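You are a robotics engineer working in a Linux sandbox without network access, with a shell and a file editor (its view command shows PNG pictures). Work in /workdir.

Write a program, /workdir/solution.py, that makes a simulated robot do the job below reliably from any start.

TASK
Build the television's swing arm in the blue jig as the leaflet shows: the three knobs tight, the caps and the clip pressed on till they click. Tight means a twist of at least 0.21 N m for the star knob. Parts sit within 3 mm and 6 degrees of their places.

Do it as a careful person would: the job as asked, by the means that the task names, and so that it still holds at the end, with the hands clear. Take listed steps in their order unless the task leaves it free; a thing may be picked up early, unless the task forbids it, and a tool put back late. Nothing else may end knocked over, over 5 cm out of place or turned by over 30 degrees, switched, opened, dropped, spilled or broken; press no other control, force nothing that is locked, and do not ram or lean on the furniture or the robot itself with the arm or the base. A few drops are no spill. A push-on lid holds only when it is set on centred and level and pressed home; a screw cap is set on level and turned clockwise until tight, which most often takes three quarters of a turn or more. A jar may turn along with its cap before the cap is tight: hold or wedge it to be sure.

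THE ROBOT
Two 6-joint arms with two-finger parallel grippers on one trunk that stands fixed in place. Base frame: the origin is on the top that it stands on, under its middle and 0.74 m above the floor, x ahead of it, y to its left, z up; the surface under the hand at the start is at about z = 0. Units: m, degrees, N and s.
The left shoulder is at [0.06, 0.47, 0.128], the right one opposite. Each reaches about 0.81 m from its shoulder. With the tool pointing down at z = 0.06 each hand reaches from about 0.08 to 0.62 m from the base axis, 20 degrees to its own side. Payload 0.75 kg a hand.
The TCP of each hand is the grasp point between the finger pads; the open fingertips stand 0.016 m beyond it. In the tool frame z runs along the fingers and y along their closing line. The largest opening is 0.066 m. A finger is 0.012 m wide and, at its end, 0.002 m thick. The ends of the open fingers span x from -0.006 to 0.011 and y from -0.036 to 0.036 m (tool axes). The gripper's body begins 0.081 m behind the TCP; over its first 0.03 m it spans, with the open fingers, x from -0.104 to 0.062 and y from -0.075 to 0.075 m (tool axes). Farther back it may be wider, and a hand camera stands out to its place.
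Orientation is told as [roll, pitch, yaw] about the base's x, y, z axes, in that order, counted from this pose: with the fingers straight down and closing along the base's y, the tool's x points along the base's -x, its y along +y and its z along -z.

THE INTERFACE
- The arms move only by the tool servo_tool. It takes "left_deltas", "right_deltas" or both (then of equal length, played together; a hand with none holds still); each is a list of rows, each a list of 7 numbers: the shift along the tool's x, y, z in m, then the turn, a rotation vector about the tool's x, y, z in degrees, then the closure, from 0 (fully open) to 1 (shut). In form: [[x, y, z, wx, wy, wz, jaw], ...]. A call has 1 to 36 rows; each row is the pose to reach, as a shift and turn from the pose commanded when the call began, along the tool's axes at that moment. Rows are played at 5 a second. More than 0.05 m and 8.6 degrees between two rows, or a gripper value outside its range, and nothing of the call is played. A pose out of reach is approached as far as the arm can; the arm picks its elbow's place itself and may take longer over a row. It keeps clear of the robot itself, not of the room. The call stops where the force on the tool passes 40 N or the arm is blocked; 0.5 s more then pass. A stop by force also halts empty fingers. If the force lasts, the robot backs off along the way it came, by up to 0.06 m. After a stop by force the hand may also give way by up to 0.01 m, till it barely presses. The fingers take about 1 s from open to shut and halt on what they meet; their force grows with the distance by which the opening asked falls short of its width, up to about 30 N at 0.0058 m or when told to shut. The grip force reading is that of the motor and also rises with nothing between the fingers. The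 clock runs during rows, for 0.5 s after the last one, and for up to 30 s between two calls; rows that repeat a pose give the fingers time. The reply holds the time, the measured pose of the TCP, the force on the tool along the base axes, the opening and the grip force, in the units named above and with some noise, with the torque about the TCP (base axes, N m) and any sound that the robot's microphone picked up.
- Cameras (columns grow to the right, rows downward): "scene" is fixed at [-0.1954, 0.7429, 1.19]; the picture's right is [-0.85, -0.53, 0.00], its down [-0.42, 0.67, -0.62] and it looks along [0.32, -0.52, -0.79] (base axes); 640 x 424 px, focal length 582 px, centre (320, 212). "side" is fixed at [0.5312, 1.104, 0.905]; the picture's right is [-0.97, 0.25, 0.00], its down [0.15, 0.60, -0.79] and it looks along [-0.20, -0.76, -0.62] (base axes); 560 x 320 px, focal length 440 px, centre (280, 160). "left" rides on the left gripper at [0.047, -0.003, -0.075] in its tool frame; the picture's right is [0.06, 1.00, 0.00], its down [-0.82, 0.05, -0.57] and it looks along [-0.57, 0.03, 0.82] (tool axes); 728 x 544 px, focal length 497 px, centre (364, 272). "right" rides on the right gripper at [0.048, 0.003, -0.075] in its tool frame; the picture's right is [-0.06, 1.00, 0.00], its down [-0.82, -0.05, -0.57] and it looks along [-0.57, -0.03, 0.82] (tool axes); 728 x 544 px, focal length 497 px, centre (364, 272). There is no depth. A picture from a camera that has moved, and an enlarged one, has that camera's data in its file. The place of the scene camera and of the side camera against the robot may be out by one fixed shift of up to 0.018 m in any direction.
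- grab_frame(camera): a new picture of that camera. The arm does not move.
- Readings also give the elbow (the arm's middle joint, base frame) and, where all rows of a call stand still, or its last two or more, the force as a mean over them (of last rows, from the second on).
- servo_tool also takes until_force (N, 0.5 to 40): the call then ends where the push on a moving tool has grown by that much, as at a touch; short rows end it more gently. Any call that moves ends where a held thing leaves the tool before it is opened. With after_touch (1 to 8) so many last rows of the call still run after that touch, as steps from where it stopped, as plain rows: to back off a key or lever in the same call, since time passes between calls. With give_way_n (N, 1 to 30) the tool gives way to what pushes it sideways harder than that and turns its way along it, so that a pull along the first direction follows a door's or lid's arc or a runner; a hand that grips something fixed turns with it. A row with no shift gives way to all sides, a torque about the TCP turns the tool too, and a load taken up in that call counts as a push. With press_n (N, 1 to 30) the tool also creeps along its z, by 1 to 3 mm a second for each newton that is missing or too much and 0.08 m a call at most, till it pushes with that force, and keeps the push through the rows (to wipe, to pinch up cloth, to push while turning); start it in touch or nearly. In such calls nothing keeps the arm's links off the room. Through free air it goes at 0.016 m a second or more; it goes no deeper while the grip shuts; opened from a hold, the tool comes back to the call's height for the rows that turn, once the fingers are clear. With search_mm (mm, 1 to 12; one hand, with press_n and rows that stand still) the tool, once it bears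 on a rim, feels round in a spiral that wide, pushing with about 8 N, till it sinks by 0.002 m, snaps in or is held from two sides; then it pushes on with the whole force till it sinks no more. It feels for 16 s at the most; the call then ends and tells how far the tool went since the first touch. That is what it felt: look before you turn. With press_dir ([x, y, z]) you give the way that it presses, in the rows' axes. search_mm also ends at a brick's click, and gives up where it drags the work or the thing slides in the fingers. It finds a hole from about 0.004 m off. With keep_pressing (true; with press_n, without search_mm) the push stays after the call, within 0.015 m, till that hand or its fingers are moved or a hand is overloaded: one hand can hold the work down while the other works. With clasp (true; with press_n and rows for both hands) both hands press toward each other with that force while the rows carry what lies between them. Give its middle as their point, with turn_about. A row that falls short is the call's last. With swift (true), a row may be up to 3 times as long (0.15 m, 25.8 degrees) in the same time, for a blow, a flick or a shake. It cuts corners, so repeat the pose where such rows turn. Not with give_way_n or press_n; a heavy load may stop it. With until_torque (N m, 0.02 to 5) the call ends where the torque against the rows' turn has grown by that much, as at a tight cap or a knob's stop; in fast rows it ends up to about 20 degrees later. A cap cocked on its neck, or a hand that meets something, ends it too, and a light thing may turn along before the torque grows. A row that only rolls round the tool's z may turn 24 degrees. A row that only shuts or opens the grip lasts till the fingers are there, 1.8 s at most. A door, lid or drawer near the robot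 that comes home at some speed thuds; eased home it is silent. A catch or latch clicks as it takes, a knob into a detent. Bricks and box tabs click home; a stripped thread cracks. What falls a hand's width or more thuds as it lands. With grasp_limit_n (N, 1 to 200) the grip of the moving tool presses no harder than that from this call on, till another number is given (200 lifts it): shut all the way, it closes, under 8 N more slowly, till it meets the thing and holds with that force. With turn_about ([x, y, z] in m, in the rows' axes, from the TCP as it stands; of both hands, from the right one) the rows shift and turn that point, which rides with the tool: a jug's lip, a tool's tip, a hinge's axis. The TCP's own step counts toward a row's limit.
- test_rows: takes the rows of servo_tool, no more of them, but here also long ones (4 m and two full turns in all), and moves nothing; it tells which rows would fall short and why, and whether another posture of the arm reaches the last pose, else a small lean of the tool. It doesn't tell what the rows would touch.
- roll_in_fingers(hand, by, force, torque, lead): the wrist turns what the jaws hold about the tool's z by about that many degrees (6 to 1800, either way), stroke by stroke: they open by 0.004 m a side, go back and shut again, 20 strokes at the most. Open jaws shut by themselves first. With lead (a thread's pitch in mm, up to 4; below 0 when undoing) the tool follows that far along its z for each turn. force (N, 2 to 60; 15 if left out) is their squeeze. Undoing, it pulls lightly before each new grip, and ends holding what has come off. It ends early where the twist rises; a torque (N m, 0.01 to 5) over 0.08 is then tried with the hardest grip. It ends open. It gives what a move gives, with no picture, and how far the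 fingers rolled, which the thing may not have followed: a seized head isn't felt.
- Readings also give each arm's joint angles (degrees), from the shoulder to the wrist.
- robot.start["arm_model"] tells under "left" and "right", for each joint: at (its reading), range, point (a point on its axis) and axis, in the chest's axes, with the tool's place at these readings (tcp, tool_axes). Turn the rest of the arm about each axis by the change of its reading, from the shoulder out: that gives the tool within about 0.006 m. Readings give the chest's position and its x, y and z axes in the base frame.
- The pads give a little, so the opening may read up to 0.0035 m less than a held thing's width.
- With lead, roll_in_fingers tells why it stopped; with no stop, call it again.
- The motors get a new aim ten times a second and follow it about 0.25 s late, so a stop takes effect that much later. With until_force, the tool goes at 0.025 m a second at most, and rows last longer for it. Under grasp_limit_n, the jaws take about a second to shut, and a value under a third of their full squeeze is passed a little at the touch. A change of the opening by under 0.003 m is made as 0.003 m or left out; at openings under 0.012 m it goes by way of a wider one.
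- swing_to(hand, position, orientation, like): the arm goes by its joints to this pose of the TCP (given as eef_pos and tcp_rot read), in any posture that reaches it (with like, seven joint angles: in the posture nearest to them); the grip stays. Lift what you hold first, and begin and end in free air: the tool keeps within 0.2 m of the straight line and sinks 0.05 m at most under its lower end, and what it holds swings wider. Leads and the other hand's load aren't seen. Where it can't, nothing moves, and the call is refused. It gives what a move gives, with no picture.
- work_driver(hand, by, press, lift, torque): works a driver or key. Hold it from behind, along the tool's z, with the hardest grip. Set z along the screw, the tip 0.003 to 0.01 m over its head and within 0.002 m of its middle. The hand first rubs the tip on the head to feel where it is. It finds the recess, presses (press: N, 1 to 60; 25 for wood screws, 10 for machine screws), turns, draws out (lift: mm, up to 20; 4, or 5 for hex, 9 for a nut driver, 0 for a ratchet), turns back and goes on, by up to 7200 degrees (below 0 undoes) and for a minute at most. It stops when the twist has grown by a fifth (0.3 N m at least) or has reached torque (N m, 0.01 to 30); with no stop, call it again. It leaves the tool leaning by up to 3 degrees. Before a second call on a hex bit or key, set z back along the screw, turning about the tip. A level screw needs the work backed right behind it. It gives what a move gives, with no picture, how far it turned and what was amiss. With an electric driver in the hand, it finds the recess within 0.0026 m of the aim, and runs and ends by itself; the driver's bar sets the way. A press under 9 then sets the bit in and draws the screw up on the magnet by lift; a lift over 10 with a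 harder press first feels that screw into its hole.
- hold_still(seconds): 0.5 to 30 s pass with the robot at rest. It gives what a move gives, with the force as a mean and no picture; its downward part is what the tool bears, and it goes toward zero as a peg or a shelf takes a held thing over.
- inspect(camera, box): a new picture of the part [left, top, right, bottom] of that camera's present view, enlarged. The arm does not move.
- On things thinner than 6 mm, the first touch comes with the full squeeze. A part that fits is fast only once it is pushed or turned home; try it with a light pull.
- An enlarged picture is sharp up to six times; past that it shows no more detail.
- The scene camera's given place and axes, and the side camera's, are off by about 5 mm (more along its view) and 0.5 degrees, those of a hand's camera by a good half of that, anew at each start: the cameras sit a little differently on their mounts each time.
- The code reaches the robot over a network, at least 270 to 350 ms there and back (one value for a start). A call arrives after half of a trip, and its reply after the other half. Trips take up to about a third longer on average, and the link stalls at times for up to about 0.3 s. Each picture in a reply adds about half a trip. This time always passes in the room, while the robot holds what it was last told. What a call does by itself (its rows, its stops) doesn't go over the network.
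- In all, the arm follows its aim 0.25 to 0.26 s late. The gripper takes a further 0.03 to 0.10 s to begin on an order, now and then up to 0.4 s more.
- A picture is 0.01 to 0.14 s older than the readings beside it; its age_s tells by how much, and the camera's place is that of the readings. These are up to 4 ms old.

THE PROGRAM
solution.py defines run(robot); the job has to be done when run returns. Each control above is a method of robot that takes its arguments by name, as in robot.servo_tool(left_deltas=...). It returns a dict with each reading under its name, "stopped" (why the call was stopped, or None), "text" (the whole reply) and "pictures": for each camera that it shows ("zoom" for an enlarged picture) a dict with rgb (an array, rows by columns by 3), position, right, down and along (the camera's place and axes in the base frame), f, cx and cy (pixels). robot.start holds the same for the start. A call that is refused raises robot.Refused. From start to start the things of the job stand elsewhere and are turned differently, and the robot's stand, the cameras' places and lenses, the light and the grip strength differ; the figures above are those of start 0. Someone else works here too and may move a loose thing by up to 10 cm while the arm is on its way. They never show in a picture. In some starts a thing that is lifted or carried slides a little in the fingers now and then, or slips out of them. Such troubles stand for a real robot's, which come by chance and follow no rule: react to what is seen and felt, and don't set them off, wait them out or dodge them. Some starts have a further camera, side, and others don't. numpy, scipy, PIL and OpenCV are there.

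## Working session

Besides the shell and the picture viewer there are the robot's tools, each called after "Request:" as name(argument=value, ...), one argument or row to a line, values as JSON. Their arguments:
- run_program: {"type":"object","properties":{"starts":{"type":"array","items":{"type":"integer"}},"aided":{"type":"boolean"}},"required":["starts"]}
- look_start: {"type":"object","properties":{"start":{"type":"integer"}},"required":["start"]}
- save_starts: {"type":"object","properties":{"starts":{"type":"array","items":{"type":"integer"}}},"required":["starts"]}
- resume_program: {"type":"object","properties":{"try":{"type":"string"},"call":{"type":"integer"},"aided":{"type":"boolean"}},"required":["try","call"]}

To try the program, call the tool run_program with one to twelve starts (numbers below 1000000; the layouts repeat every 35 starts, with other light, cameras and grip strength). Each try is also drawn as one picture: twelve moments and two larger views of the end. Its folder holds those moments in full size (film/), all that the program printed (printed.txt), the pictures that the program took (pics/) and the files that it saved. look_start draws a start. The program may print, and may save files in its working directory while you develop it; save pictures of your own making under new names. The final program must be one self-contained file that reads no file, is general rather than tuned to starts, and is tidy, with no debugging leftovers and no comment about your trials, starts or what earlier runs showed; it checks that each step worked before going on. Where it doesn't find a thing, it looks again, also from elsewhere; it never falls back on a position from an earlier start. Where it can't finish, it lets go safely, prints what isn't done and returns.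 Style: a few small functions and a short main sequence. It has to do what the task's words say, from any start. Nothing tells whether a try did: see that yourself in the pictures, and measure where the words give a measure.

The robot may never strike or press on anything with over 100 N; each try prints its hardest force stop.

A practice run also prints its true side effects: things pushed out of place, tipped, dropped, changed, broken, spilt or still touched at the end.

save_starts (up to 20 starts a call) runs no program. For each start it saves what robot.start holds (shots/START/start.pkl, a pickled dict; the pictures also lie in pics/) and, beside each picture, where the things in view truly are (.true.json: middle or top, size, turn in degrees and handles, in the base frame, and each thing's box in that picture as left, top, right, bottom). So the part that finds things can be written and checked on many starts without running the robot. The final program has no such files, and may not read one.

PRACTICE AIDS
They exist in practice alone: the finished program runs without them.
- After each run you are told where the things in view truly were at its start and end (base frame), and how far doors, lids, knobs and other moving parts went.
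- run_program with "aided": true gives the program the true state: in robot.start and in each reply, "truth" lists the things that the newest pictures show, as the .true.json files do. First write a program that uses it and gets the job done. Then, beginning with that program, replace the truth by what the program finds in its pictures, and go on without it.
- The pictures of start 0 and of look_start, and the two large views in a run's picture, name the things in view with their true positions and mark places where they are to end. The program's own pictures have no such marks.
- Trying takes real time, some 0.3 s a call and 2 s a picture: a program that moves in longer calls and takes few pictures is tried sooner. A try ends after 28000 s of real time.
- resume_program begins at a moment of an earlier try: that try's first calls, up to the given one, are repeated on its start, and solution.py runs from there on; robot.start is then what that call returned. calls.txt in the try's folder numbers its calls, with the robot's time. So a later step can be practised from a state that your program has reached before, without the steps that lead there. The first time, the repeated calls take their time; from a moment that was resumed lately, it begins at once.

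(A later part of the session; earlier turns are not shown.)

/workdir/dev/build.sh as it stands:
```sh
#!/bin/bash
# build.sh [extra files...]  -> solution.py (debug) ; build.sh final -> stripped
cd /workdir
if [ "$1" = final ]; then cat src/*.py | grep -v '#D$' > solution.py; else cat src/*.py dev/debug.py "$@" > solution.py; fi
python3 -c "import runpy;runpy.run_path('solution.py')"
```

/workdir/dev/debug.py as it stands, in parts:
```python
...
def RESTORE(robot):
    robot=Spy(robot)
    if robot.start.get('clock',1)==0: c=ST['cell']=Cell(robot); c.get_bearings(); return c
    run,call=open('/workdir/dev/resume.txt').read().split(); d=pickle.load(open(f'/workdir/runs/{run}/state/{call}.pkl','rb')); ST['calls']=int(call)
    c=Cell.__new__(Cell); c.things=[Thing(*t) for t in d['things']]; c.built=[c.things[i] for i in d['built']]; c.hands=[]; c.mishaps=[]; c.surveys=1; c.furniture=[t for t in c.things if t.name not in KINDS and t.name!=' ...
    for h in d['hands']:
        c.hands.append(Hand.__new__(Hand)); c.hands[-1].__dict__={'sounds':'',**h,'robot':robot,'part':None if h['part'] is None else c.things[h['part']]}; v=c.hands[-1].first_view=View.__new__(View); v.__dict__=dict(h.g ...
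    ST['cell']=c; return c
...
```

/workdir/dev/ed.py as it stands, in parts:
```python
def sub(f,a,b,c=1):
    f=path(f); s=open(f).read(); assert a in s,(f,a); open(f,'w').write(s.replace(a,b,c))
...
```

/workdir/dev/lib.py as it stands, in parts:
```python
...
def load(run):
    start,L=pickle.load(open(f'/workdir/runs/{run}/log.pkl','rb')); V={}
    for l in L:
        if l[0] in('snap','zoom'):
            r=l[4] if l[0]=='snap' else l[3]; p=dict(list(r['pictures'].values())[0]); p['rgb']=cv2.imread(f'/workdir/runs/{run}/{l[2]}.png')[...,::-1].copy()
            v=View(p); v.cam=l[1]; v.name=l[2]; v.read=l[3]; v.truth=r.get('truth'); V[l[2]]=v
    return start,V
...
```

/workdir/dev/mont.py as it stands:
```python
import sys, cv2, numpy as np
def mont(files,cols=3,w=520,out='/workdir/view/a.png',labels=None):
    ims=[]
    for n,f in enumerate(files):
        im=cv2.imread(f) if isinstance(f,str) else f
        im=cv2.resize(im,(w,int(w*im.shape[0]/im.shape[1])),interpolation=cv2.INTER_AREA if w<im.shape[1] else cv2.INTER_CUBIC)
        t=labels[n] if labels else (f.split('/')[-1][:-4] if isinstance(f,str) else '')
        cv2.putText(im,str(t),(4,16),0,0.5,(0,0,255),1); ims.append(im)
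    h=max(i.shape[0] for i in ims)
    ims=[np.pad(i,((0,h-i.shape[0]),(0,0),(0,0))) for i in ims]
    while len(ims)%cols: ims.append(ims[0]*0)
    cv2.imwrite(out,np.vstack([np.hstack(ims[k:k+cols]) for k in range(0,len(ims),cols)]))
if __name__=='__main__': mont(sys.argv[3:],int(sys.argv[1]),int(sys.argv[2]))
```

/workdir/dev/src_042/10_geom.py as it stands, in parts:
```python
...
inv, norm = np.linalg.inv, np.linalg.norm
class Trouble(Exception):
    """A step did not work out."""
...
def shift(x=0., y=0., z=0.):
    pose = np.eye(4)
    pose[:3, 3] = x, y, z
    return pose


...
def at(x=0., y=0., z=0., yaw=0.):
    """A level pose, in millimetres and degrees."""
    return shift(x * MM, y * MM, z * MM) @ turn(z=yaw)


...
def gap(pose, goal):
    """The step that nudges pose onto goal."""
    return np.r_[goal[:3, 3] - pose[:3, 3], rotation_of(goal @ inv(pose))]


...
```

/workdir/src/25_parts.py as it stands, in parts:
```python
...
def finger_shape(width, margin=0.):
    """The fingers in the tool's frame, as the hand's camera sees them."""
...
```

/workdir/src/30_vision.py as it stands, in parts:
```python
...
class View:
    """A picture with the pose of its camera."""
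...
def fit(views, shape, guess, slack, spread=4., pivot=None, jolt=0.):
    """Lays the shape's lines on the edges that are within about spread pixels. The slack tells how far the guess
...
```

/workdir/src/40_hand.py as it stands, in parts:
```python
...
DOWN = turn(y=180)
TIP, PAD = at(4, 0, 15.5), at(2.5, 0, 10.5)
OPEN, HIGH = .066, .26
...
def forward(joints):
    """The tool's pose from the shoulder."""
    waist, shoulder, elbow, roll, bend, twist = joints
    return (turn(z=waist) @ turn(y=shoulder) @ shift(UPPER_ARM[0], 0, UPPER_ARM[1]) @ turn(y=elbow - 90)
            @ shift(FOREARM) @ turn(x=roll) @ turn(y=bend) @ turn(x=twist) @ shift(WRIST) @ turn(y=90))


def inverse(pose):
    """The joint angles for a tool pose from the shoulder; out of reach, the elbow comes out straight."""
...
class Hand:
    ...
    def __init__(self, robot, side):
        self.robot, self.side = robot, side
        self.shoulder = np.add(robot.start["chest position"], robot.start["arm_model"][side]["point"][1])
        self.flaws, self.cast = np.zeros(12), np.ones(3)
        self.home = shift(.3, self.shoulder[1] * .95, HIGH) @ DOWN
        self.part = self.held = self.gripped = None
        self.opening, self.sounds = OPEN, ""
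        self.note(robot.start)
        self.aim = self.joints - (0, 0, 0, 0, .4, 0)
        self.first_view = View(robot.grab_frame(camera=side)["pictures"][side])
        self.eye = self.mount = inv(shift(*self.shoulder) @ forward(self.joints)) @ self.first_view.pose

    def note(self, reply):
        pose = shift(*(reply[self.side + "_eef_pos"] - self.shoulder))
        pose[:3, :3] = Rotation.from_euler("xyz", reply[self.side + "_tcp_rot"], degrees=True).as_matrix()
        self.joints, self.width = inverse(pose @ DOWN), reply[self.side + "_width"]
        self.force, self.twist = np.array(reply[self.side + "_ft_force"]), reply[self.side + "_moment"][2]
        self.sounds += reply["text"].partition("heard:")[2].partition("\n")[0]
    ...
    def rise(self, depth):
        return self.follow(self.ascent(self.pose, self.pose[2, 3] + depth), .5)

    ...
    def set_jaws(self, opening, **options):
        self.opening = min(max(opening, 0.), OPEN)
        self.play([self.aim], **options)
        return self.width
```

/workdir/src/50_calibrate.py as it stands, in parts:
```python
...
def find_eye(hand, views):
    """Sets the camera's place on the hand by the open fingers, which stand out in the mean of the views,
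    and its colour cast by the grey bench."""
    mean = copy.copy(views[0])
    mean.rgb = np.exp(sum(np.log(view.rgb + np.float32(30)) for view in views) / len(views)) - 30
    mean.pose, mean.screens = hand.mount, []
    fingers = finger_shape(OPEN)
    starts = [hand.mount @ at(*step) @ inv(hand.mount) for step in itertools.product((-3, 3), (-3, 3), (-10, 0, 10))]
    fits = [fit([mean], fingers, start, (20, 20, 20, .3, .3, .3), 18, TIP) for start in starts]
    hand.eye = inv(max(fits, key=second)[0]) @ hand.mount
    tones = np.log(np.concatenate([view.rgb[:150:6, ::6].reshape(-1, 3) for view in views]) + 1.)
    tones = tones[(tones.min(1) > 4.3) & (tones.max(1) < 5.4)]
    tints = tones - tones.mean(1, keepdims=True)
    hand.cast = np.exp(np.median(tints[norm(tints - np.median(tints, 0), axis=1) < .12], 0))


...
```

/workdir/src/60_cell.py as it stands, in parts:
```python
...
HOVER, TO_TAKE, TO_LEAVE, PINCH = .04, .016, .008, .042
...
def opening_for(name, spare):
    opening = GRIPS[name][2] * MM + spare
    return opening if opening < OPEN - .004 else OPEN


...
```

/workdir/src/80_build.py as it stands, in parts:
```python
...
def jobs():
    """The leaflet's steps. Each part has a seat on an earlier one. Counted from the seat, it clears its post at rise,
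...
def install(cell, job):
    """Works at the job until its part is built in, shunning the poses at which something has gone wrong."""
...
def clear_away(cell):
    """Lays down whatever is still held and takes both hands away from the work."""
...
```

```bash
cd /workdir && cat src/70_handle.py src/80_build.py
```

```text
# ---------------------------------------------------------------- taking and leaving

def sight(cell, hand, thing, pose, grip):
    """Takes the hand to just behind the grip and looks whether, and exactly how, the thing lies there."""
    hand.opening = OPEN
    cell.travel(hand, pose @ grip @ shift(z=-HOVER))
    view = cell.look(hand, thing)
    seen, _ = max((slide(view, thing.shape, spun(thing.shape, pose, yaw), .012) for yaw in (0, -3, 3)), key=second)
    seen, _ = best_fit([view], thing.shape, seen, (2, 2, .1 if thing.name in NEXT_SEAT else 2, .5, .5, 4))
    SHOW('take', view, [(thing.shape, seen)], _, met_all_round(view, thing.shape, seen), g6(pose, seen))  #D
    if met_all_round(view, thing.shape, seen) < .45:
        raise Lost(thing)
    thing.move_to(seen)


def kept_above(tool, floor):
    """The tool's pose, raised if the fingertips would go more than a little below the floor."""
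    return shift(z=max(0, floor - MM - carry(tool, gripper_points(0)[0])[:, 2].min())) @ tool


def seize(hand, thing, grip):
    """Comes down on the thing and grips it."""
    tool = kept_above(thing.pose @ grip, np.clip(carry(thing.pose, thing.shape.points)[:, 2].min(), -.003, 0))
    hand.opening = opening_for(thing.name, TO_TAKE)
    if not hand.descend(tool, (.02, .005), 2 * MM) or norm(gap(tool, hand.pose)[:3]) > .0065:
        LOG('missed', g6(tool, hand.pose))  #D
        raise Trouble(f"the {hand.side} hand does not get at the {thing.name}")
    hand.gripped = hand.set_jaws(0)
    LOG('width', hand.width, g6(tool, hand.pose))  #D
    if not -.005 < hand.width - opening_for(thing.name, 0) < .004:
        hand.set_jaws(hand.width + TO_TAKE)
        raise Lost(thing)
    hand.part, hand.held = thing, inv(hand.pose) @ thing.pose
    hand.held = shift(y=-carry(hand.held, np.array(GRIPS[thing.name][0]) * MM)[1]) @ hand.held


def take(cell, step):
    sight(cell, step.hand, step.thing, step.start, step.grip)
    seize(step.hand, step.thing, step.grip)
    step.hand.rise(HOVER)


def sight_held(hand, view):
    """Measures how the part sits in the fingers, in which it may have slid. Tells whether it shows there."""
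    guess, fits = hand.pose @ hand.held, []
    for give in (1, 2.5, 5):
        if all(score < .5 for _, score in fits):
            pose, score = best_fit([view], hand.part.shape, guess, (2 * give, .4, 2 * give, 1, 5 * give, 2), hand.pose @ PAD)
            fits.append((pose, score - .02 * (give - 1)))
    pose, score = max(fits, key=second)
    if hand.part.name == "plate" and abs((inv(pose @ SHEET_MIDDLE) @ view.pose)[0, 3]) < .025:
        pose[:3, 3] = guess[:3, 3]  # Seen edge-on, the sheet tells only its tilt.
        pose, score = best_fit([view], SHAPES["tab"], pose, (2, .4, 2, .3, .3, .3), hand.pose @ PAD)
    SHOW('held', view, [(hand.part.shape, pose)], score, g6(hand.held, inv(hand.pose) @ pose))  #D
    TRUE(hand.part.name, pose[:3, 3])  #D
    if score > .3:
        hand.held = inv(hand.pose) @ pose
        hand.part.move_to(pose)
    return score > .3


def leave(hand, thing):
    """Opens the fingers a little and rises."""
    hand.part = None
    thing.move_to(hand.pose @ hand.held)
    hand.set_jaws(opening_for(thing.name, TO_LEAVE))
    hand.rise(HOVER)


def lay_down(cell, hand, end):
    thing = hand.part
    cell.travel(hand, shift(z=HOVER) @ end @ inv(hand.held))
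    sight_held(hand, cell.look(hand, thing))
    hand.descend(kept_above(shift(z=-MM) @ end @ inv(hand.held), 0), (.02, .006), 3 * MM)
    LOG('laid', g6(end, hand.pose @ hand.held))  #D
    leave(hand, thing)
    thing.move_to(end)


def let_go(cell, hand):
    """Lays down what the hand holds: as it usually lies if the hand can do that, and else as it hangs."""
    thing, rests = hand.part, rest_poses(cell, hand.part)
    ends = [(pose @ turn(z=yaw), 0) for pose in rests for yaw in range(0, 360, KINDS[thing.name].period or 20)]
    ends += [(shift(*carry(pose, thing.shape.middle)[:2]) @ turn(z=yaw) @ lying(thing.name, rotation_of(thing.pose)), -3)
             for pose in rests[::3] for yaw in range(0, 360, 45)]
    hold = best_tool(cell, hand, thing, [(end @ inv(hand.held), own) for end, own in ends], opening_for(thing.name, TO_LEAVE))
    LOG('let go', thing.name, hold and hold.worth)  #D
    if hold:
        lay_down(cell, hand, hold.pose @ hand.held)
    else:
        cell.travel(hand, shift(z=-.1) @ hand.home)
        hand.lower(.14, 10)
        leave(hand, thing)


def plan_turn_over(cell, plate):
    """The best hand, grip and tool poses to pinch the plate by an edge and to set it down aslant, tab up."""
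    rests = [(pose, max([hold.worth for hold in holds(cell, plate, pose, 360).values()], default=-99))
             for pose in rest_poses(cell, plate)]
    plans = []
    for hand, (angle, half), side in itertools.product(cell.hands, ((0, 48), (180, 48), (90, 57), (-90, 57)), (90, -90)):
        hinge = SHEET_MIDDLE @ turn(x=angle) @ at(z=-half)
        pinches = {skew: hinge @ at(0, 0, 2 * half - 11) @ turn(y=skew) @ turn(z=side) @ DOWN @ inv(PAD) for skew in range(0, 51, 10)}
        starts = [(plate.pose @ pinch, -(skew / 25) ** 2) for skew, pinch in pinches.items()]
        ends = [(shift(z=.002) @ pose @ hinge @ turn(y=-slant) @ inv(hinge) @ pinches[0], worth - slant / 10)
                for pose, worth in rests for slant in (28, 36, 48)]
        start = best_tool(cell, hand, plate, starts, PINCH)
        end = start and best_tool(cell, hand, plate, ends, OPEN)
        if end:
            plans.append((start.worth + end.worth, hand, pinches[0], start.pose, end.pose))
    if not plans:
        raise Trouble("no hand can turn the plate over")
    LOG('turn over', [(round(p[0], 1), p[1].side, round(lean_of(p[3])), round(lean_of(p[4]))) for p in plans])  #D
    return max(plans, key=first)[1:]


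def turn_over(cell, plate):
    """Turns a plate over that lies on its tab."""
    hand, grip, start, end = plan_turn_over(cell, plate)
    hand.opening = PINCH
    cell.travel(hand, start @ shift(z=-HOVER))
    SHOW('pinch', cell.look(hand, plate), [(plate.shape, plate.pose)], hand.joints)  #D
    for back in (.02, 0):
        hand.glide(start @ shift(z=-back))
    LOG('pinch', g6(start, hand.pose), hand.force)  #D
    if hand.set_jaws(0) < MM:
        hand.set_jaws(PINCH)
        raise Lost(plate)
    LOG('width', hand.width, g6(start, hand.pose), hand.force)  #D
    hand.part, hand.held, hand.gripped = plate, inv(grip), 0
    hand.follow(hand.ascent(hand.pose, .13), .2)
    SHOW('pinched', cell.look(hand, plate), [(plate.shape, plate.pose)], hand.width)  #D
    cell.travel(hand, shift(z=HOVER) @ end)
    hand.descend(end, (.02, .006), 4 * MM)
    SHOW('slant', cell.look(hand, plate), [(plate.shape, plate.pose)], hand.width, hand.force)  #D
    hand.part = None
    hand.set_jaws(OPEN)
    hand.glide(hand.pose @ shift(z=-HOVER))
    cell.find_again(plate)


# ---------------------------------------------------------------- building

Job = collections.namedtuple("Job", "name base seat rise edge proud scope", defaults=[.06])
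LINKS, SNAPPING = ("long arm", "short arm", "swivel head"), ("cap", "clip")
BARE_SEATS = {"nylon washer": "dark", "plate": "red"}  # The colours of seats that have much the outline of their parts.
TIGHT = .36  # The twist as read, with the wrist's friction in it.


def jobs():
    """The leaflet's steps. Each part has a seat on an earlier one. Counted from the seat, it clears its post at rise,
    meets the close fit at edge, and stands proud until it is fastened. What lies within scope shows where the seat is."""
    for base, link in zip(("jig", *LINKS), LINKS):
        seat = NEXT_SEAT.get(base, FIRST_SEAT)
        names, levels = ("nylon washer", "bush", link, "steel washer", "knob"), np.cumsum([0, WASHER, FLANGE, LINK, WASHER])
        for name, level, edge, proud in zip(names, levels, (30, 30, 27, POST, POST), (0, 0, 0, 0, 7.5)):
            yield Job(name, base, seat @ at(z=level), *np.array([POST - level, edge - level, proud]) * MM)
    yield Job("plate", "swivel head", STUDS, .016, .016, 0)
    for y in (STUD_GAP, -STUD_GAP):
        yield Job("cap", "swivel head", STUDS @ at(0, y, TAB + 2), .009, .009, .003, .036)
    yield Job("clip", "long arm", CLIP_SEAT, .013, .013, .003, .075)


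def headroom(job):
    """The height over the seat at which the part passes its post freely. The fingertips reach below a washer."""
    return job.rise + (.023 if "washer" in job.name else .018)


def look_at_seat(cell, step, job, attempt):
    """A picture from where the seat shows well, above and beside the hand's pose there. Each attempt has its own place."""
    hand, places = step.hand, []
    rings = ((.006, job.rise), (.012, job.rise), (.05 if job.scope > .07 else .018, 0))
    marks = carry(step.end, np.concatenate([circle(12) * radius + UP * height for radius, height in rings]))
    for x, y in itertools.product(range(-80, 81, 20), (-33, -18, 0, 18, 33)):
        pose, halfway, above = (step.end @ at(x * k, y * k, headroom(job) / MM) @ inv(hand.held) for k in (1, .5, 0))
        screens = [Thing(job.name, pose @ hand.held)] * bool(hand.part) + cell.built
        ease = min(hand.leeway(pose) / 4, cell.clearance(hand, pose) / .004, cell.clearance(hand, halfway) / .004, 1)
        ease -= max(min(hand.joints_for(above)[2], 50) - hand.joints_for(pose)[2], 0) / 25  # A stretched arm sags as it draws in.
        places.append((pose, screened(hand.preview(pose), screens).shows(marks).mean() + ease - np.hypot(x, y) / 250))
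    LOG('vantage', [(*(inv(step.end) @ p @ hand.held / MM)[:2, 3].round().astype(int).tolist(), round(float(s), 2)) for p, s in sorted(places, key=second)[::-1][attempt:attempt + 1]])  #D
    cell.travel(hand, hand.nearest(leading(places, attempt + 1)[-1]))
    return cell.look(hand, step.thing)


def sight_seat(cell, step, job, view):
    """Where the picture shows the seat to be, going by its base and by what has been put on that."""
    work, parts = Shape(), cell.built[cell.built.index(named(cell.built, job.base)):] + [step.thing] * (not step.hand.part)
    for thing in parts:
        work.join(thing.shape, thing.pose)
    work.crop(step.end[:3, 3], job.scope)
    move, score = best_fit([screened(view, cell.others(*parts))], work, np.eye(4), (2, 2, .3, .3, .3, 1.5), shift(*step.end[:3, 3]))
    SHOW('work' if step.hand.part else 'stack', view, [(work, move)], score, g6(step.end, move @ step.end))  #D
    return move @ step.end if score > .3 else step.end


def check_grip(cell, step):
    """Makes sure that the part has not slid too far in the fingers to be brought to its seat."""
    hand, tool = step.hand, step.end @ inv(step.hand.held)
    leeway, room = min(hand.leeway(tool), hand.leeway(shift(z=.03) @ tool)), cell.clearance(hand, shift(z=.005) @ tool)
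    LOG('  tool', leeway, lean_of(tool), room)  #D
    if leeway < -3.5 or room < -.003 - cell.leniency or lean_of(tool) > GRIPS[step.thing.name][3] + 10:
        raise Trouble(f"the {step.thing.name} sits askew in the fingers")


def tip_up(cell, step):
    """Tips the plate up in the fingers against the end of the head, if the wrist needs that to reach."""
    hand = step.hand
    tipped = PAD @ turn(y=min(lean_of(step.end @ inv(hand.held)) - 17, 20)) @ inv(PAD) @ hand.held
    now, then = (hand.leeway(step.end @ at(z=34) @ inv(held)) for held in (hand.held, tipped))
    if now < min(10, then - 4):
        LOG('tip up', now, then)  #D
        cell.travel(hand, step.end @ at(28, 0, 22) @ inv(tipped))
        for out in (-4, 12):
            hand.glide(step.end @ at(out, 0, 22) @ inv(tipped), out > 0)
        hand.held = tipped


def line_up(cell, step, job, attempt):
    """Brings the part over its post by a look from beside it, and wiggles it on. Gives the seat's pose as seen."""
    hand, spare = step.hand, headroom(job) - job.edge - 2 * MM
    if job.name == "plate":
        tip_up(cell, step)
    check_grip(cell, step)
    view = look_at_seat(cell, step, job, attempt)
    if not sight_held(hand, view):
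        raise Trouble(f"the {job.name} does not show in the fingers")
    check_grip(cell, step)
    seat = sight_seat(cell, step, job, view)
    tool = shift(z=job.edge + MM) @ seat @ inv(hand.held)
    hand.glide(hand.pose_at(hand.raised(tool, tool[2, 3] + spare + .014)))  # The arm sags as it draws in.
    if not hand.descend(tool, (spare, spare / 2 + .002, .005), MM):
        raise Trouble(f"the {job.name} is held up above its post")
    hand.wiggle(gap(seat, step.thing.pose)[2] - job.edge + .005)
    LOG('wiggled', g6(seat, step.thing.pose) - (0, 0, job.edge / MM, 0, 0, 0))  #D
    return seat


def is_over(thing, job, seat):
    """Whether the part is about in line with its post."""
    beside, tilt = norm(gap(seat, thing.pose)[:2]), lean_of(thing.pose @ DOWN)
    return beside < (.0022 if job.name == "clip" else .004) and tilt < (35 if "washer" in job.name else 18)


def is_on(thing, job, seat):
    """Whether the part is at least half way down the close fit."""
    return is_over(thing, job, seat) and gap(seat, thing.pose)[2] < (job.edge + job.proud + MM) / 2


def feel_down(hand, job, seat, stalled):
    """Lets the part sink along its post, feeling for the way if it has caught. Light parts tip under a firm push."""
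    height, search = gap(seat, hand.part.pose)[2], {"search_mm": 4}
    if job.name in NEXT_SEAT:
        hand.lower(height + .003, 10)
        hand.press(22, **search if stalled or height > job.edge - .0015 else {})
    elif height > job.proud + MM:
        hand.press(2, min(2 + (height - job.proud) / .004, 7), **search if stalled else {})
    LOG('down', 'search' * bool(stalled), g6(seat, hand.part.pose))  #D


def set_on(cell, step, job, seat):
    """Gets the held part so far down its post that it will drop home. Gives the seat's pose as last seen."""
    hand, thing = step.hand, step.thing
    for attempt in range(4):
        if not is_on(thing, job, seat):
            seat = line_up(cell, step, job, attempt)
        heights, stalls = [gap(seat, thing.pose)[2]], [False]
        while len(heights) < 6:
            feel_down(hand, job, seat, stalls[-1])
            sight_held(hand, cell.look(hand, thing))
            LOG('DOWN', job.name, g6(seat, thing.pose))  #D
            heights.append(gap(seat, thing.pose)[2])
            stalls.append(heights[-2] - heights[-1] < .002)
            drops = stalls[-1] and is_on(thing, job, seat) and job.name not in LINKS
            if drops or all(stalls[-2:]) or heights[-1] < job.proud + .005 or not is_over(thing, job, seat):
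                break
        if is_on(thing, job, seat):
            return seat
        hand.wiggle(min(heights[-1] - job.edge, 0) - .003)
    raise Trouble(f"the {job.name} does not go on")


def screw_down(hand, seat):
    """Turns the knob down in strokes that end on a lobe's pitch. Tells whether it has come tight."""
    hand.part = None
    for stroke in range(14):
        hand.set_jaws(opening_for("knob", .014))
        hand.roll(-60 * ((hand.aim[5] + 160) // 60), 23)
        if not stroke or gap(seat, hand.pose @ TIP)[2] < .0025:
            hand.glide(shift(z=.012) @ hand.pose)
        hand.dip(seat[2, 3] + TIP[2, 3] + max(.007, .012 - stroke * MM))
        if hand.set_jaws(0) < .022:
            break
        if hand.roll(155 - hand.aim[5], until_torque=.25)["stopped"]:
            for _ in range(10):
                hand.roll(3, 2)
                LOG('  twist', hand.twist, hand.joints[5])  #D
                if hand.twist > TIGHT:
                    hand.roll(-2)
                    return True
        LOG('  stroke', hand.twist, g6(seat, hand.pose @ at(z=15.5))[:3], hand.width)  #D
    return False


def mount(cell, step, job, seat):
    """Gets the part onto its seat, screws it down if it is a knob, and lets go. Tells whether all that seemed to work."""
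    hand, thing = step.hand, step.thing
    try:
        if not hand.part:
            cell.travel(hand, thing.pose @ step.grip @ shift(z=-HOVER))
            seize(hand, thing, step.grip)
        seat = set_on(cell, step, job, seat)
        worked = job.name != "knob" or screw_down(hand, seat)
    except Lost:
        LOG('slipped', g6(seat, thing.pose))  #D
        if norm(gap(seat, thing.pose)[:2]) > .015:
            raise
        worked = False
    leave(hand, thing)
    return worked


def fit_left(view, job, seat):
    """The pose at or near the seat in which the picture shows the part best, with a score."""
    shape = Shape().join(SHAPES["tab" if job.name == "plate" else job.name]).crop(0, .06)
    guesses = [shift(z=job.edge * share) @ seat for share in (0, .5, 1)]
    guesses += [slide(view, shape, guess, .03)[0] for guess in guesses if job.name == "clip"]
    fits = [best_fit([view], shape, guess, (.7, .7, 2, 3, 3, 15 if job.name == "knob" else 2), guess) for guess in guesses]
    pose, score = max(fits, key=lambda fit: fit[1] - 8 * abs(gap(seat, fit[0])[2]))
    face = carry(pose, circle(24) * .009 + UP * .004)
    face = face[view.shows(face)]
    bare = job.name in BARE_SEATS and view.has(BARE_SEATS[job.name], face).sum() > .8 * len(face)
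    return pose, 0 if bare or gap(seat, pose)[2] < -.0045 else score


def sight_left(cell, step, job):
    """Looks, if need be from several places, how the part lies that was let go at its post.
    Gives the seat's pose as seen, and whether the part is down on it."""
    thing, sightings = step.thing, []
    thing.move_to(step.end)
    for attempt in range(3):
        view = look_at_seat(cell, step, job, attempt)
        seat = sight_seat(cell, step, job, view)
        pose, score = fit_left(screened(view, cell.others(thing)), job, seat)
        SHOW('sits', view, [(thing.shape, pose)], score, g6(seat, pose))  #D
        TRUE(thing.name, thing.middle, carry(step.end, thing.shape.middle))  #D
        beside, height = norm(gap(seat, pose)[:2]), gap(seat, pose)[2] - job.proud * (job.name in SNAPPING)
        down = beside < .005 and height < .005 and lean_of(pose @ DOWN) < 12
        sightings += [(score + down, pose, seat, down)] * bool(score > .45)
        if score > .45 and down:
            break
    if not sightings:
        raise Lost(thing)
    _, pose, seat, down = max(sightings, key=first)
    thing.move_to(pose)
    return seat, down


def press_on(cell, hand, thing, force):
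    """Presses on the part with the shut fingers."""
    top = shift(*thing.pose[:3, 3] + UP * .018)
    tools = [top @ turn(z=yaw) @ turn(y=lean) @ DOWN @ inv(TIP) for yaw in range(0, 360, 10) for lean in range(-30, 31, 5)]
    hold = best_tool(cell, hand, thing, [(tool, -norm(gap(hand.pose, tool)) / 400 - lean_of(tool) / 30) for tool in tools], 0)
    hand.rise(max(top[2, 3] + .045 - hand.pose[2, 3], 0))
    if not hold or hand.set_jaws(0) > .005:
        raise Trouble(f"the {hand.side} hand cannot press on the {thing.name}")
    cell.travel(hand, shift(z=.03) @ hold.pose)
    if hand.descend(hold.pose, (.014, .004)):
        hand.press(force, 3)
    LOG('snaps', cell.heard("snap"), lean_of(hold.pose), g6(thing.pose, hand.pose @ TIP @ DOWN))  #D
    hand.rise(HOVER)


def press_home(cell, hand, thing):
    """Presses the part on till it clicks, and any earlier cap that may have popped off. Tells whether they all hold."""
    for force, part in itertools.product((21, 27, 30), [thing] + [cap for cap in cell.built if cap.name == thing.name]):
        if cell.heard("snap", "click") <= cell.heard("pop") and (part is thing or cell.heard("pop")):
            press_on(cell, hand, part, force)
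    return cell.heard("snap", "click") > cell.heard("pop")


def build_in(cell, step, job):
    """Mounts the part if it is held, and goes back to it until it is seen to be home."""
    thing, seat = step.thing, step.end
    for attempt in range(3):
        worked = (attempt or step.hand.part) and mount(cell, step, job, seat)
        if not worked and "washer" in job.name:  # It looks much like the face that it lies on, so the bench has to tell.
            if cell.find_again(thing):
                raise Trouble(f"the {job.name} has fallen off its post")
            cell.things.append(thing)
        seat, down = sight_left(cell, step, job)
        down = down or worked and "washer" in job.name
        if down and (press_home(cell, step.hand, thing) if job.name in SNAPPING else worked or job.name != "knob"):
            thing.move_to(levelled(thing.pose, step.end) if job.name == "knob" else step.end)
            cell.built.append(thing)
            SAVE(cell)  #D
            return
    raise Trouble(f"the {job.name} does not go home")


def advance(cell, job):
    """Makes one move toward the job: frees a hand, looks for the part, lays it down for a new grip or builds it in."""
    for hand in cell.hands:
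        if hand.part:
            let_go(cell, hand)
    goal, things = named(cell.built, job.base).pose @ job.seat, cell.loose(job.name)
    there = [thing for thing in things if norm(gap(goal, thing.pose)[:3] * (1, 1, .3)) < .015]
    if not things or len(cell.mishaps) == 4 and not there:
        cell.take_stock(cell.survey())
        raise Trouble(f"no {job.name} is in sight")
    for plate in cell.loose("plate"):
        if plate.pose[2, 0] > .3 and all(plate.touches(thing) for thing in things):
            return turn_over(cell, plate)
    step = next_step(cell, there or things, goal, headroom(job))
    step.hand.held = inv(step.grip)
    if not (there and step.final):
        take(cell, step)
    if step.final:
        build_in(cell, step, job)
    else:
        lay_down(cell, step.hand, step.end)


def install(cell, job):
    """Works at the job until its part is built in, shunning the poses at which something has gone wrong."""
    count, lost, cell.mishaps = len(cell.built), None, []
    for hand in cell.hands:
        hand.sounds = ""
    for _ in range(24):
        try:
            if lost:
                cell.find_again(lost)
            lost = None
            advance(cell, job)
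        except Trouble as trouble:
            LOG('TROUBLE', trouble)  #D
            lost = trouble.thing if isinstance(trouble, Lost) else lost
            cell.mishaps.append(max(cell.hands, key=lambda hand: hand.away).pose)
            if len(cell.mishaps) > 8:
                raise
        if len(cell.built) > count:
            return
    raise Trouble(f"the {job.name} does not get to its place")


def fetch_out(cell, thing):
    """Lays the part in the open if the finished arm would shut it in."""
    later, planned = copy.copy(cell), list(cell.built)
    for job in jobs():
        planned.append(Thing(job.name, named(planned, job.base).pose @ job.seat))
    later.things = cell.furniture + planned
    if not holds(later, thing, thing.pose, KINDS[thing.name].period):
        later.things += cell.things
        try:
            step = next_step(cell, [thing], thing.pose, HOVER)
            take(cell, step)
            let_go(later, step.hand)
        except Trouble:
            clear_away(cell)
            cell.find_again(thing)


def square_up(cell):
    """Swivels the head back toward the middle of its rest, if the work on it has left it askew."""
    plate, job = named(cell.built, "plate"), Job("plate", "swivel head", STUDS, .016, 0, 0, .035)
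    step = next_step(cell, [plate], plate.pose, headroom(job))
    hand = step.hand
    hand.held = inv(step.grip)
    hand.set_jaws(OPEN)
    for allowed in (3, 3.5, 5.5):
        seen = sight_seat(cell, step, job, look_at_seat(cell, step, job, 0))
        askew = gap(plate.pose, seen)[5]
        LOG('askew', askew)  #D
        TRUE('swivel head', plate.middle); TRUE('short arm', plate.middle); TRUE('television', plate.middle)  #D
        if abs(askew) < allowed:
            return
        cell.travel(hand, seen @ at(z=30) @ step.grip)
        if hand.descend(seen @ at(z=-8) @ step.grip, (.02, .005), 2 * MM):
            hand.set_jaws(0)
            hand.roll(6 * np.sign(askew), 2)
            LOG('  twisted', hand.twist, hand.width, g6(seen, hand.pose @ hand.held))  #D
            hand.wiggle(0)
            hand.set_jaws(OPEN)
        hand.rise(HOVER)
    raise Trouble("the swivel head stays askew")


def clear_away(cell):
    """Lays down whatever is still held and takes both hands away from the work."""
    for hand in cell.hands * 3:
        with contextlib.suppress(Trouble):
            if hand.part:
                let_go(cell, hand)
            cell.park(hand)


def run(robot):
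    cell, todo = Cell(robot), list(jobs())
    try:
        cell.get_bearings()
        for clip in cell.loose("clip"):
            fetch_out(cell, clip)
        while todo:
            install(cell, todo[0])
            todo.pop(0)
        square_up(cell)
    except Trouble as trouble:
        print(f"Stopped because {trouble}. Not done:", *(job.name + "," for job in todo), "squaring the head.")
    clear_away(cell)
```

```bash
cd /workdir && cat > /tmp/x3.py <<'E'
from lib import *
import time
D={**pickle.load(open('/tmp/eye0.pkl','rb')),**pickle.load(open('/tmp/eye1.pkl','rb'))}
def mv(d):
    v=View(dict(rgb=d['rgb'].astype(np.float32),f=d['f'],cx=364,cy=272,position=(0,0,0),right=(1,0,0),down=(0,1,0),along=(0,0,1))); v.pose=d['mount']; return v
F=finger_shape(OPEN)
rows=[]
t=time.time()
for k,d in D.items():
    v=mv(d); M=d['mount']
    starts=[M@at(*s)@inv(M) for s in itertools.product((-3,3),(-3,3),(-10,0,10))]
    fits=[fit([v],F,s,(20,20,20,.3,.3,.3),18,TIP) for s in starts]
    b=max(fits,key=second)
    starts=[M@at(*s)@inv(M) for s in itertools.product((-6,-2,2,6),(-6,-2,2,6),(-12,-6,0,6,12))]
    fits2=[fit([v],F,s,(20,20,20,.3,.3,.3),18,TIP) for s in starts]
    b2=max(fits2,key=second)
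    n=sum(norm(gap(p,b2[0])[:3])<.001 for p,_ in fits2)
    n1=sum(norm(gap(p,b2[0])[:3])<.001 for p,_ in fits)
    e1,e2=((inv(x[0])@M-M)[:3,3]*1e3 for x in (b,b2))
    rows.append((b[1],b2[1],n1,n,*e2))
    if norm(e1-e2)>1 or b2[1]<.6 or n1<2: print(k,round(b[1],2),round(b2[1],2),n1,n,e1.round(1),e2.round(1),(M[:3,3]*1e3).round(1))
R=np.array(rows); print(R.mean(0).round(2),R.std(0).round(2),R.min(0).round(2),R.max(0).round(2),sep='\n'); print((time.time()-t)/len(D))
E
dev/py /tmp/x3.py
```

```text
('043_start147', 'right') 0.65 0.99 0 8 [ 0.4 -1.9  6.8] [ 3.9 -7.  -2.5] [ 47.9   4.2 -75.7]
[ 0.98  0.98  4.21 19.24  0.96 -0.01 -0.64]
[0.03 0.   0.99 2.79 2.25 1.91 3.17]
[ 0.65  0.97  0.    8.   -5.17 -6.96 -8.09]
[ 0.99  0.99  6.   28.    6.53  4.86  9.55]
0.9243845522403717
```

```bash
cd /workdir && cat > /tmp/x4.py <<'E'
from lib import *
D={**pickle.load(open('/tmp/eye0.pkl','rb')),**pickle.load(open('/tmp/eye1.pkl','rb'))}
for side in('left','right'):
    X=np.array([[*d['mount'][:3,3]*1e3,*d['eye'][:3,3]*1e3] for k,d in D.items() if k[1]==side])
    print(side,X.mean(0).round(1),X.std(0).round(1), np.corrcoef(X.T)[[0,1,2],[3,4,5]].round(2))
for k,d in D.items():
    if k[0].endswith('119'): print(k,(d['mount'][:3,3]*1e3).round(1),(d['eye'][:3,3]*1e3).round(1),d['f'])
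E
dev/py /tmp/x4.py; ls shots | head -50 | tr '\n' ' '
```

```text
left [ 47.1  -3.7 -75.4  48.7  -3.3 -76.6] [0.1 0.2 0.1 2.1 1.9 3.2] [-0.24  0.02  0.05]
right [ 48.    3.7 -75.6  48.3   3.3 -75.4] [0.3 0.3 0.8 2.1 1.6 3. ] [ 0.13  0.1  -0.15]
('042_start119', 'left') [ 47.   -3.8 -75.3] [ 45.8  -7.  -77.9] 497.0
('042_start119', 'right') [ 49.2   2.2 -79.3] [ 47.6   2.1 -69.8] 497.0
0 1 10 11 12 13 14 15 16 17 18 19 2 20 21 22 23 24 25 26 27 28 29 3 30 31 32 33 34 35 4 44 5 6 7 8 9 
```

```bash
cd /workdir && head -c 1800 runs/042_start119/replies.txt; echo; head -5 runs/042_start119/calls.txt; cat > /tmp/x5.py <<'E'
from lib import *
for side in('left','right'):
  X=[]
  for k in range(35):
    s=pickle.load(open(f'/workdir/shots/{k}/start.pkl','rb'))
    pose=shift(*s[side+'_eef_pos']); pose[:3,:3]=Rotation.from_euler('xyz',s[side+'_tcp_rot'],degrees=True).as_matrix()
    m=inv(pose@DOWN)@View(s['pictures'][side]).pose
    X.append(m[:3,3]*1e3)
  X=np.array(X); print(side,X.mean(0).round(1),X.std(0).round(2),X[14].round(1))
E
dev/py /tmp/x5.py
```

```text
1 grab_frame {'camera': 'left'} taken
2 grab_frame {'camera': 'right'} taken
3 servo_tool {'left_deltas': 14} clock: 4.6 | left_eef_pos: [0.2982, 0.4485, 0.2616] | left_tcp_rot: [-0.5, -0.6, -0.1] | left_ft_force: [10.8, -1.6, 8.1] | left_moment: [-0.04, 0.37, 0.01] | left_width: 0.066 | left_grasp_force: 0.0 | left_joint angles: [4.7, -22.8, 0.0, 106.3, 0.5, 95.8, 4.7] | left_elbow: [-0.0011, 0.4749, 0.4279] | right_eef_pos: [0.2889, -0.0209, 0.2608] | right_tcp_rot: [-0.6, 0.4, 0.1] | right_ft_force: [-1.1, -3.0, 0.2] | right_moment: [0.41, -0.08, 0.03] | right_width: 0.066 | right_grasp_force: 0.1 | right_joint angles: [62.9, 45.0, 0.0, 12.2, 0.2, 123.5, 62.9] | right_elbow: [0.1762, -0.2439, 0.2982] | left joints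 allow a turn about the tool's z of: [180.0, -170.0] | chest position: [-0.0001, -0.0001, 0.1281] | chest axes: [[1.0, 0.0, 0.0], [0.0, 1.0, 0.0], [0.0, 0.0, 1.0]]
4 servo_tool {'right_deltas': 21} clock: 9.8 | left_eef_pos: [0.2981, 0.4487, 0.2615] | left_tcp_rot: [-0.5, -0.6, 0.0] | left_ft_force: [9.8, -1.4, 7.5] | left_moment: [0.01, 0.37, 0.04] | left_width: 0.066 | left_grasp_force: 0.2 | left_joint angles: [4.7, -22.8, 0.0, 106.4, 0.5, 95.8, 4.6] | left_elbow: [-0.0011, 0.4749, 0.4279] | right_eef_pos: [0.3551, -0.3788, 0.2959] | right_tcp_rot: [0.8, 0.1, 0.0] | right_ft_force: [11.0, 5.2, 9.1] | right_moment: [-0.06, 0.38, -0.02] | right_width: 0.066 | right_grasp_force: 0.1 | right_joint angles: [16.7, -8.4, 0.0, 86.4, 0.8, 101.9, 16.8] | right_elbow: [0.074, -0.4659, 0.434] | right joints allow a turn about the tool's z of: [150.0, -190.0] | chest position: [-0.0001, -0.0001, 0.1281] | chest axes: [[1.0, 0.0, 0.0], [0.0, 1.0, 0.0], [0.0, 0.0, 1.0]]
5 servo_tool {'right_deltas': 6} clock: 11.9 | left_eef_pos: [0.2981, 0.4487, 0.2615] | left_tcp_rot:
1 0.2 s grab_frame
2 0.7 s grab_frame
3 4.6 s servo_tool
4 9.8 s servo_tool
5 11.9 s servo_tool
left [ 47.1  -3.7 -75.3] [0.32 0.15 0.35] [ 47.1  -3.7 -75.4]
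right [ 48.    3.8 -75.6] [0.12 0.17 0.15] [ 47.9   3.8 -75.8]
```

```bash
cd /workdir && cat dev/ed.py && cat > /tmp/e1.py <<'E'
from ed import *
sub(40,'''        self.eye = self.mount = inv(shift(*self.shoulder) @ forward(self.joints)) @ self.first_view.pose

    def note(self, reply):
        pose = shift(*(reply[self.side + "_eef_pos"] - self.shoulder))
        pose[:3, :3] = Rotation.from_euler("xyz", reply[self.side + "_tcp_rot"], degrees=True).as_matrix()
        self.joints, self.width = inverse(pose @ DOWN), reply[self.side + "_width"]
''','''        self.eye = self.mount = inv(self.pose_read(robot.start)) @ self.first_view.pose

    def pose_read(self, reply):
        pose = shift(*reply[self.side + "_eef_pos"])
        pose[:3, :3] = Rotation.from_euler("xyz", reply[self.side + "_tcp_rot"], degrees=True).as_matrix()
        return pose @ DOWN

    def note(self, reply):
        self.joints, self.width = inverse(shift(*-self.shoulder) @ self.pose_read(reply)), reply[self.side + "_width"]
''')
sub(50,'''    starts = [hand.mount @ at(*step) @ inv(hand.mount) for step in itertools.product((-3, 3), (-3, 3), (-10, 0, 10))]
    fits = [fit([mean], fingers, start, (20, 20, 20, .3, .3, .3), 18, TIP) for start in starts]
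    hand.eye = inv(max(fits, key=second)[0]) @ hand.mount
''','''    starts = [hand.mount @ at(*step) @ inv(hand.mount) for step in np.mgrid[-6:7:4, -6:7:4, -12:13:6].reshape(3, -1).T]
    pose, score = max((fit([mean], fingers, start, (20, 20, 20, .3, .3, .3), 18, TIP) for start in starts), key=second)
    if score < .8:
        raise Trouble(f"the {hand.side} fingers are not seen well")
    hand.eye = inv(pose) @ hand.mount
''')
sub(70,'''    if not -.005 < hand.width - opening_for(thing.name, 0) < .004:
''','''    if not -.005 < hand.width - opening_for(thing.name, 0) < (.012 if thing.name == "bush" and thing.pose[2, 2] < .5 else .004):
''')
sub(70,'''    hand.set_jaws(opening_for(thing.name, TO_LEAVE))
    hand.rise(HOVER)
''','''    hand.set_jaws(max(opening_for(thing.name, TO_LEAVE), hand.width + TO_LEAVE))
    hand.rise(HOVER)
''')
E
dev/py /tmp/e1.py; grep -n "bush" runs/043_start146/log.txt | sed -n 1,40p | cut -c1-220; ls runs/043_start146/state | sort -n | tr '\n' ' '; cat dev/debug.py | sed -n 1,200p | grep -n -i -A12 "RESTORE"
```

```text
def sub(f,a,b,c=1):
    f=path(f); s=open(f).read(); assert a in s,(f,a); open(f,'w').write(s.replace(a,b,c))
def path(f):
    import glob
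    return glob.glob(f'/workdir/src/{f}_*.py')[0] if isinstance(f,int) else '/workdir/'+f
def between(f,a,b,new):
    f=path(f); s=open(f).read(); i=s.index(a); j=s.index(b,i+1) if b else len(s); open(f,'w').write(s[:i]+new+s[j:])
10:[54 95s] bush [([0.469, -0.306, 0.012], 0.78), ([0.483, 0.032, 0.011], 0.78), ([0.165, -0.218, 0.012], 0.77)]
55:[101 235s] step bush left -0.3 final [ 0.483  0.032 -0.   ] 9.8811 [0.339 0.155 0.037] 10.0 [-48.799  13.26  106.496  -1.249  49.167  20.771]
62:[110 255s]   TRUE flanged bush [0.369, 0.169, 0.119] -157.0 tilt 1 [0.108, 0.131] 
71:[119 282s]   TRUE flanged bush [0.338, 0.156, 0.05] -156.0 tilt 1 [0.039, 0.062] 
72:[119 282s] DOWN bush [-0.3  1.2  1.3  0.3  0.9  0.4]
76:[123 288s]   TRUE flanged bush [0.338, 0.155, 0.05] -154.0 tilt 0 [0.038, 0.061] ERR [-1.2  0.4  1.6]
210:[317 726s] step bush right -0.16 final [ 0.469 -0.306  0.001] 4.7379 [0.305 0.019 0.067] 5.0 [ 63.273  40.531  54.91   -1.818  82.565 -12.312]
218:[325 743s] TROUBLE the bush has got lost
219:[332 759s] bush [([0.442, -0.269, 0.012], 0.83)]
220:[332 759s] step bush right -0.18 final [ 0.165 -0.218  0.   ] 5.0263 [0.305 0.019 0.067] 5.0 [ 63.273  40.531  54.91   -1.818  82.565 -12.312]
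227:[343 786s]   TRUE flanged bush [0.337, 0.155, 0.049] -154.0 tilt 0 [0.038, 0.061] 
236:[352 814s]   TRUE flanged bush [0.337, 0.155, 0.049] -154.0 tilt 0 [0.038, 0.061] 
237:[352 814s] DOWN bush [-0.6 -0.5  0.6  0.2  0.3  0.1]
241:[356 820s]   TRUE flanged bush [0.337, 0.155, 0.049] -154.0 tilt 0 [0.038, 0.061] ERR [ 31.6 136.3 -28.9]
357:[518 1199s] step bush right -7.75  [ 0.442 -0.269  0.023] 39.7812 [ 0.437 -0.26   0.014] 35.0 [ 43.382  31.013  93.857 -40.085  71.341 122.208]
361:[527 1225s] TROUBLE the bush has got lost
362:[534 1243s] bush [([0.442, -0.269, 0.012], 0.82)]
363:[534 1243s] step bush right -7.76  [ 0.442 -0.269  0.023] 39.9155 [ 0.437 -0.26   0.014] 35.0 [ 43.392  31.018  93.848 -40.081  71.349 122.213]
367:[541 1268s] TROUBLE the bush has got lost
368:[548 1286s] bush [([0.441, -0.269, 0.011], 0.82)]
369:[548 1286s] step bush right -7.84  [ 0.441 -0.269  0.023] 44.8795 [ 0.441 -0.259  0.014] 30.0 [ 39.32   37.897  79.506 -26.306  85.794 -42.896]
373:[556 1316s] TROUBLE the bush has got lost
374:[562 1331s] bush [([0.443, -0.269, 0.011], 0.83)]
375:[562 1331s] step bush right -7.84  [ 0.443 -0.269  0.023] 44.7289 [ 0.443 -0.259  0.014] 30.0 [ 39.202  38.187  78.963 -26.336  85.985 -43.094]
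379:[571 1362s] TROUBLE the bush has got lost
380:[577 1376s] bush [([0.44, -0.269, 0.011], 0.82)]
388:[628 1470s] bush [([0.44, -0.268, 0.012], 0.84)]
391:[628 1470s] TROUBLE no bush is in sight
392:[628 1470s] step bush right -7.75  [ 0.44  -0.268  0.023] 39.9886 [ 0.44  -0.258  0.014] 35.0 [ 40.807  40.518  76.728 -29.194  90.101 -41.453]
396:[635 1502s] TROUBLE the bush has got lost
397:[642 1518s] bush [([0.438, -0.267, 0.012], 0.83)]
398:[642 1518s] step bush right -7.75  [ 0.438 -0.267  0.023] 40.1636 [ 0.438 -0.257  0.014] 35.0 [ 41.099  40.395  76.961 -29.074  90.116 -41.172]
403:[652 1550s] TROUBLE the bush has got lost
404:[659 1567s] bush [([0.438, -0.266, 0.011], 0.82)]
405:[659 1567s] step bush right -7.76  [ 0.438 -0.266  0.023] 40.2394 [ 0.438 -0.256  0.014] 35.0 [ 41.138  40.471  76.817 -29.056  90.192 -41.17 ]
409:[666 1591s] TROUBLE the bush has got lost
410:[673 1611s] bush [([0.439, -0.267, 0.012], 0.82)]
411:[673 1611s] step bush right -7.77  [ 0.438 -0.267  0.023] 40.3572 [ 0.439 -0.257  0.014] 35.0 [ 41.004  40.419  76.916 -29.113  90.098 -41.257]
415:[680 1634s] TROUBLE the bush has got lost
431:<run_path>.Lost: the bush has got lost
54.pkl 101.pkl 123.pkl 165.pkl 210.pkl 293.pkl 317.pkl 356.pkl 384.pkl 409.pkl 494.pkl 518.pkl 43:def RESTORE(robot):
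44-    robot=Spy(robot)
45-    if robot.start.get('clock',1)==0: c=ST['cell']=Cell(robot); c.get_bearings(); return c
46-    run,call=open('/workdir/dev/resume.txt').read().split(); d=pickle.load(open(f'/workdir/runs/{run}/state/{call}.pkl','rb')); ST['calls']=int(call)
47-    c=Cell.__new__(Cell); c.things=[Thing(*t) for t in d['things']]; c.built=[c.things[i] for i in d['built']]; c.hands=[]; c.mishaps=[]; c.surveys=1; c.furniture=[t for t in c.things if t.name not in KINDS and t.name!='jig']
48-    for h in d['hands']:
49-        c.hands.append(Hand.__new__(Hand)); c.hands[-1].__dict__={'sounds':'',**h,'robot':robot,'part':None if h['part'] is None else c.things[h['part']]}; v=c.hands[-1].first_view=View.__new__(View); v.__dict__=dict(h.get('first_view',dict(f=497,centre=np.array([363.5,271.5]))),rgb=np.zeros((544,728,3),np.uint8))
50-    ST['cell']=c; return c
51-def TRUE(name,near,want=None):
52-    ts=[t for t in ST.get('truth',[]) if name in t['name']]
53-    if ts: t=min(ts,key=lambda t:norm(t['centre']-near)); LOG('  TRUE',t['name'],t['centre'],t['yaw'],'tilt',t['tilt'],t['foot_top_z'],'' if want is None else f"ERR {((t['centre']-want)*1e3).round(1)}")
54-def KEEP(cell,views):
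55-    os.makedirs('views',exist_ok=True)
```

```bash
cd /workdir && cat dev/t1.py; echo "043_start146 518" > dev/resume.txt; cat > dev/t5.py <<'E'
def run(robot):
    cell = RESTORE(robot)
    todo = list(jobs())[len(cell.built)-1:]
    try:
        install(cell, todo[0])
    except Trouble as trouble:
        print("Stopped", trouble)
    clear_away(cell)
E
dev/build.sh dev/t5.py
```

```text
def run(robot):
    try:
        cell=RESTORE(robot)
        if len(cell.built)==1:
            for clip in cell.loose('clip'): fetch_out(cell,clip)
        for job in list(jobs())[len(cell.built)-1:]: install(cell,job)
        square_up(cell)
    except Exception: LOG(traceback.format_exc())
    try: clear_away(ST['cell'])
    except Exception: LOG(traceback.format_exc())
```

Request:
resume_program(
  try="043_start146",
  call=518,
  aided=true,
)

```text
start 146: the program ran to its end; ended at 1352 s after 62 calls; force stops 0; side effects: none; picture: runs/044_start146/film.png
truly, at the start (base frame, m): nylon washer middle [0.275, -0.282, 0.02], turned 93.0 degrees; flanged bush middle [0.468, -0.304, 0.012], turned -90.0 degrees; long arm middle [0.111, 0.102, 0.035], turned -78.0 degrees; steel washer middle [0.339, -0.278, 0.02], turned 93.0 degrees; nylon washer middle [0.279, -0.346, 0.02], turned 93.0 degrees; flanged bush middle [0.482, 0.033, 0.012], turned -142.0 degrees; short arm middle [0.464, 0.237, 0.035], turned -38.0 degrees; steel washer middle [0.343, -0.342, 0.02], turned 93.0 degrees; nylon washer middle [0.282, -0.41, 0.02], turned 93.0 degrees; flanged bush middle [0.164, -0.217, 0.012], turned -125.0 degrees; swivel head middle [0.144, 0.335, 0.02], turned -38.0 degrees; steel washer middle [0.346, -0.406, 0.02], turned 93.0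 degrees; television plate middle [0.302, 0.496, 0.013], turned 151.0 degrees; star knob middle [0.216, -0.062, 0.009], turned 60.0 degrees; star knob middle [0.172, -0.139, 0.009], turned -14.0 degrees; star knob middle [0.49, -0.13, 0.009], turned 74.0 degrees
truly, at the end (base frame, m): nylon washer middle [0.338, 0.155, 0.036], turned 168.0 degrees; flanged bush middle [0.352, -0.08, 0.108], turned 124.0 degrees; long arm middle [0.321, 0.087, 0.076], turned -103.0 degrees; steel washer middle [0.305, 0.019, 0.094], turned 162.0 degrees; nylon washer middle [0.352, -0.08, 0.095], turned 125.0 degrees; flanged bush middle [0.337, 0.155, 0.049], turned -154.0 degrees; short arm middle [0.329, -0.03, 0.106], turned -65.0 degrees; steel washer middle [0.337, -0.345, 0.02], turned 93.0 degrees; nylon washer middle [0.305, 0.02, 0.065], turned 143.0 degrees; flanged bush middle [0.305, 0.019, 0.079], turned -157.0 degrees; swivel head middle [0.144, 0.335, 0.02], turned -38.0 degrees; steel washer middle [0.338, 0.156, 0.065], turned 164.0 degrees; television plate middle [0.302, 0.496, 0.013], turned 151.0 degrees; star knob middle [0.338, 0.155, 0.075], turned 17.0 degrees; star knob middle [0.172, -0.139, 0.009], turned -14.0 degrees; star knob middle [0.304, 0.019, 0.105], turned -2.0 degrees
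```

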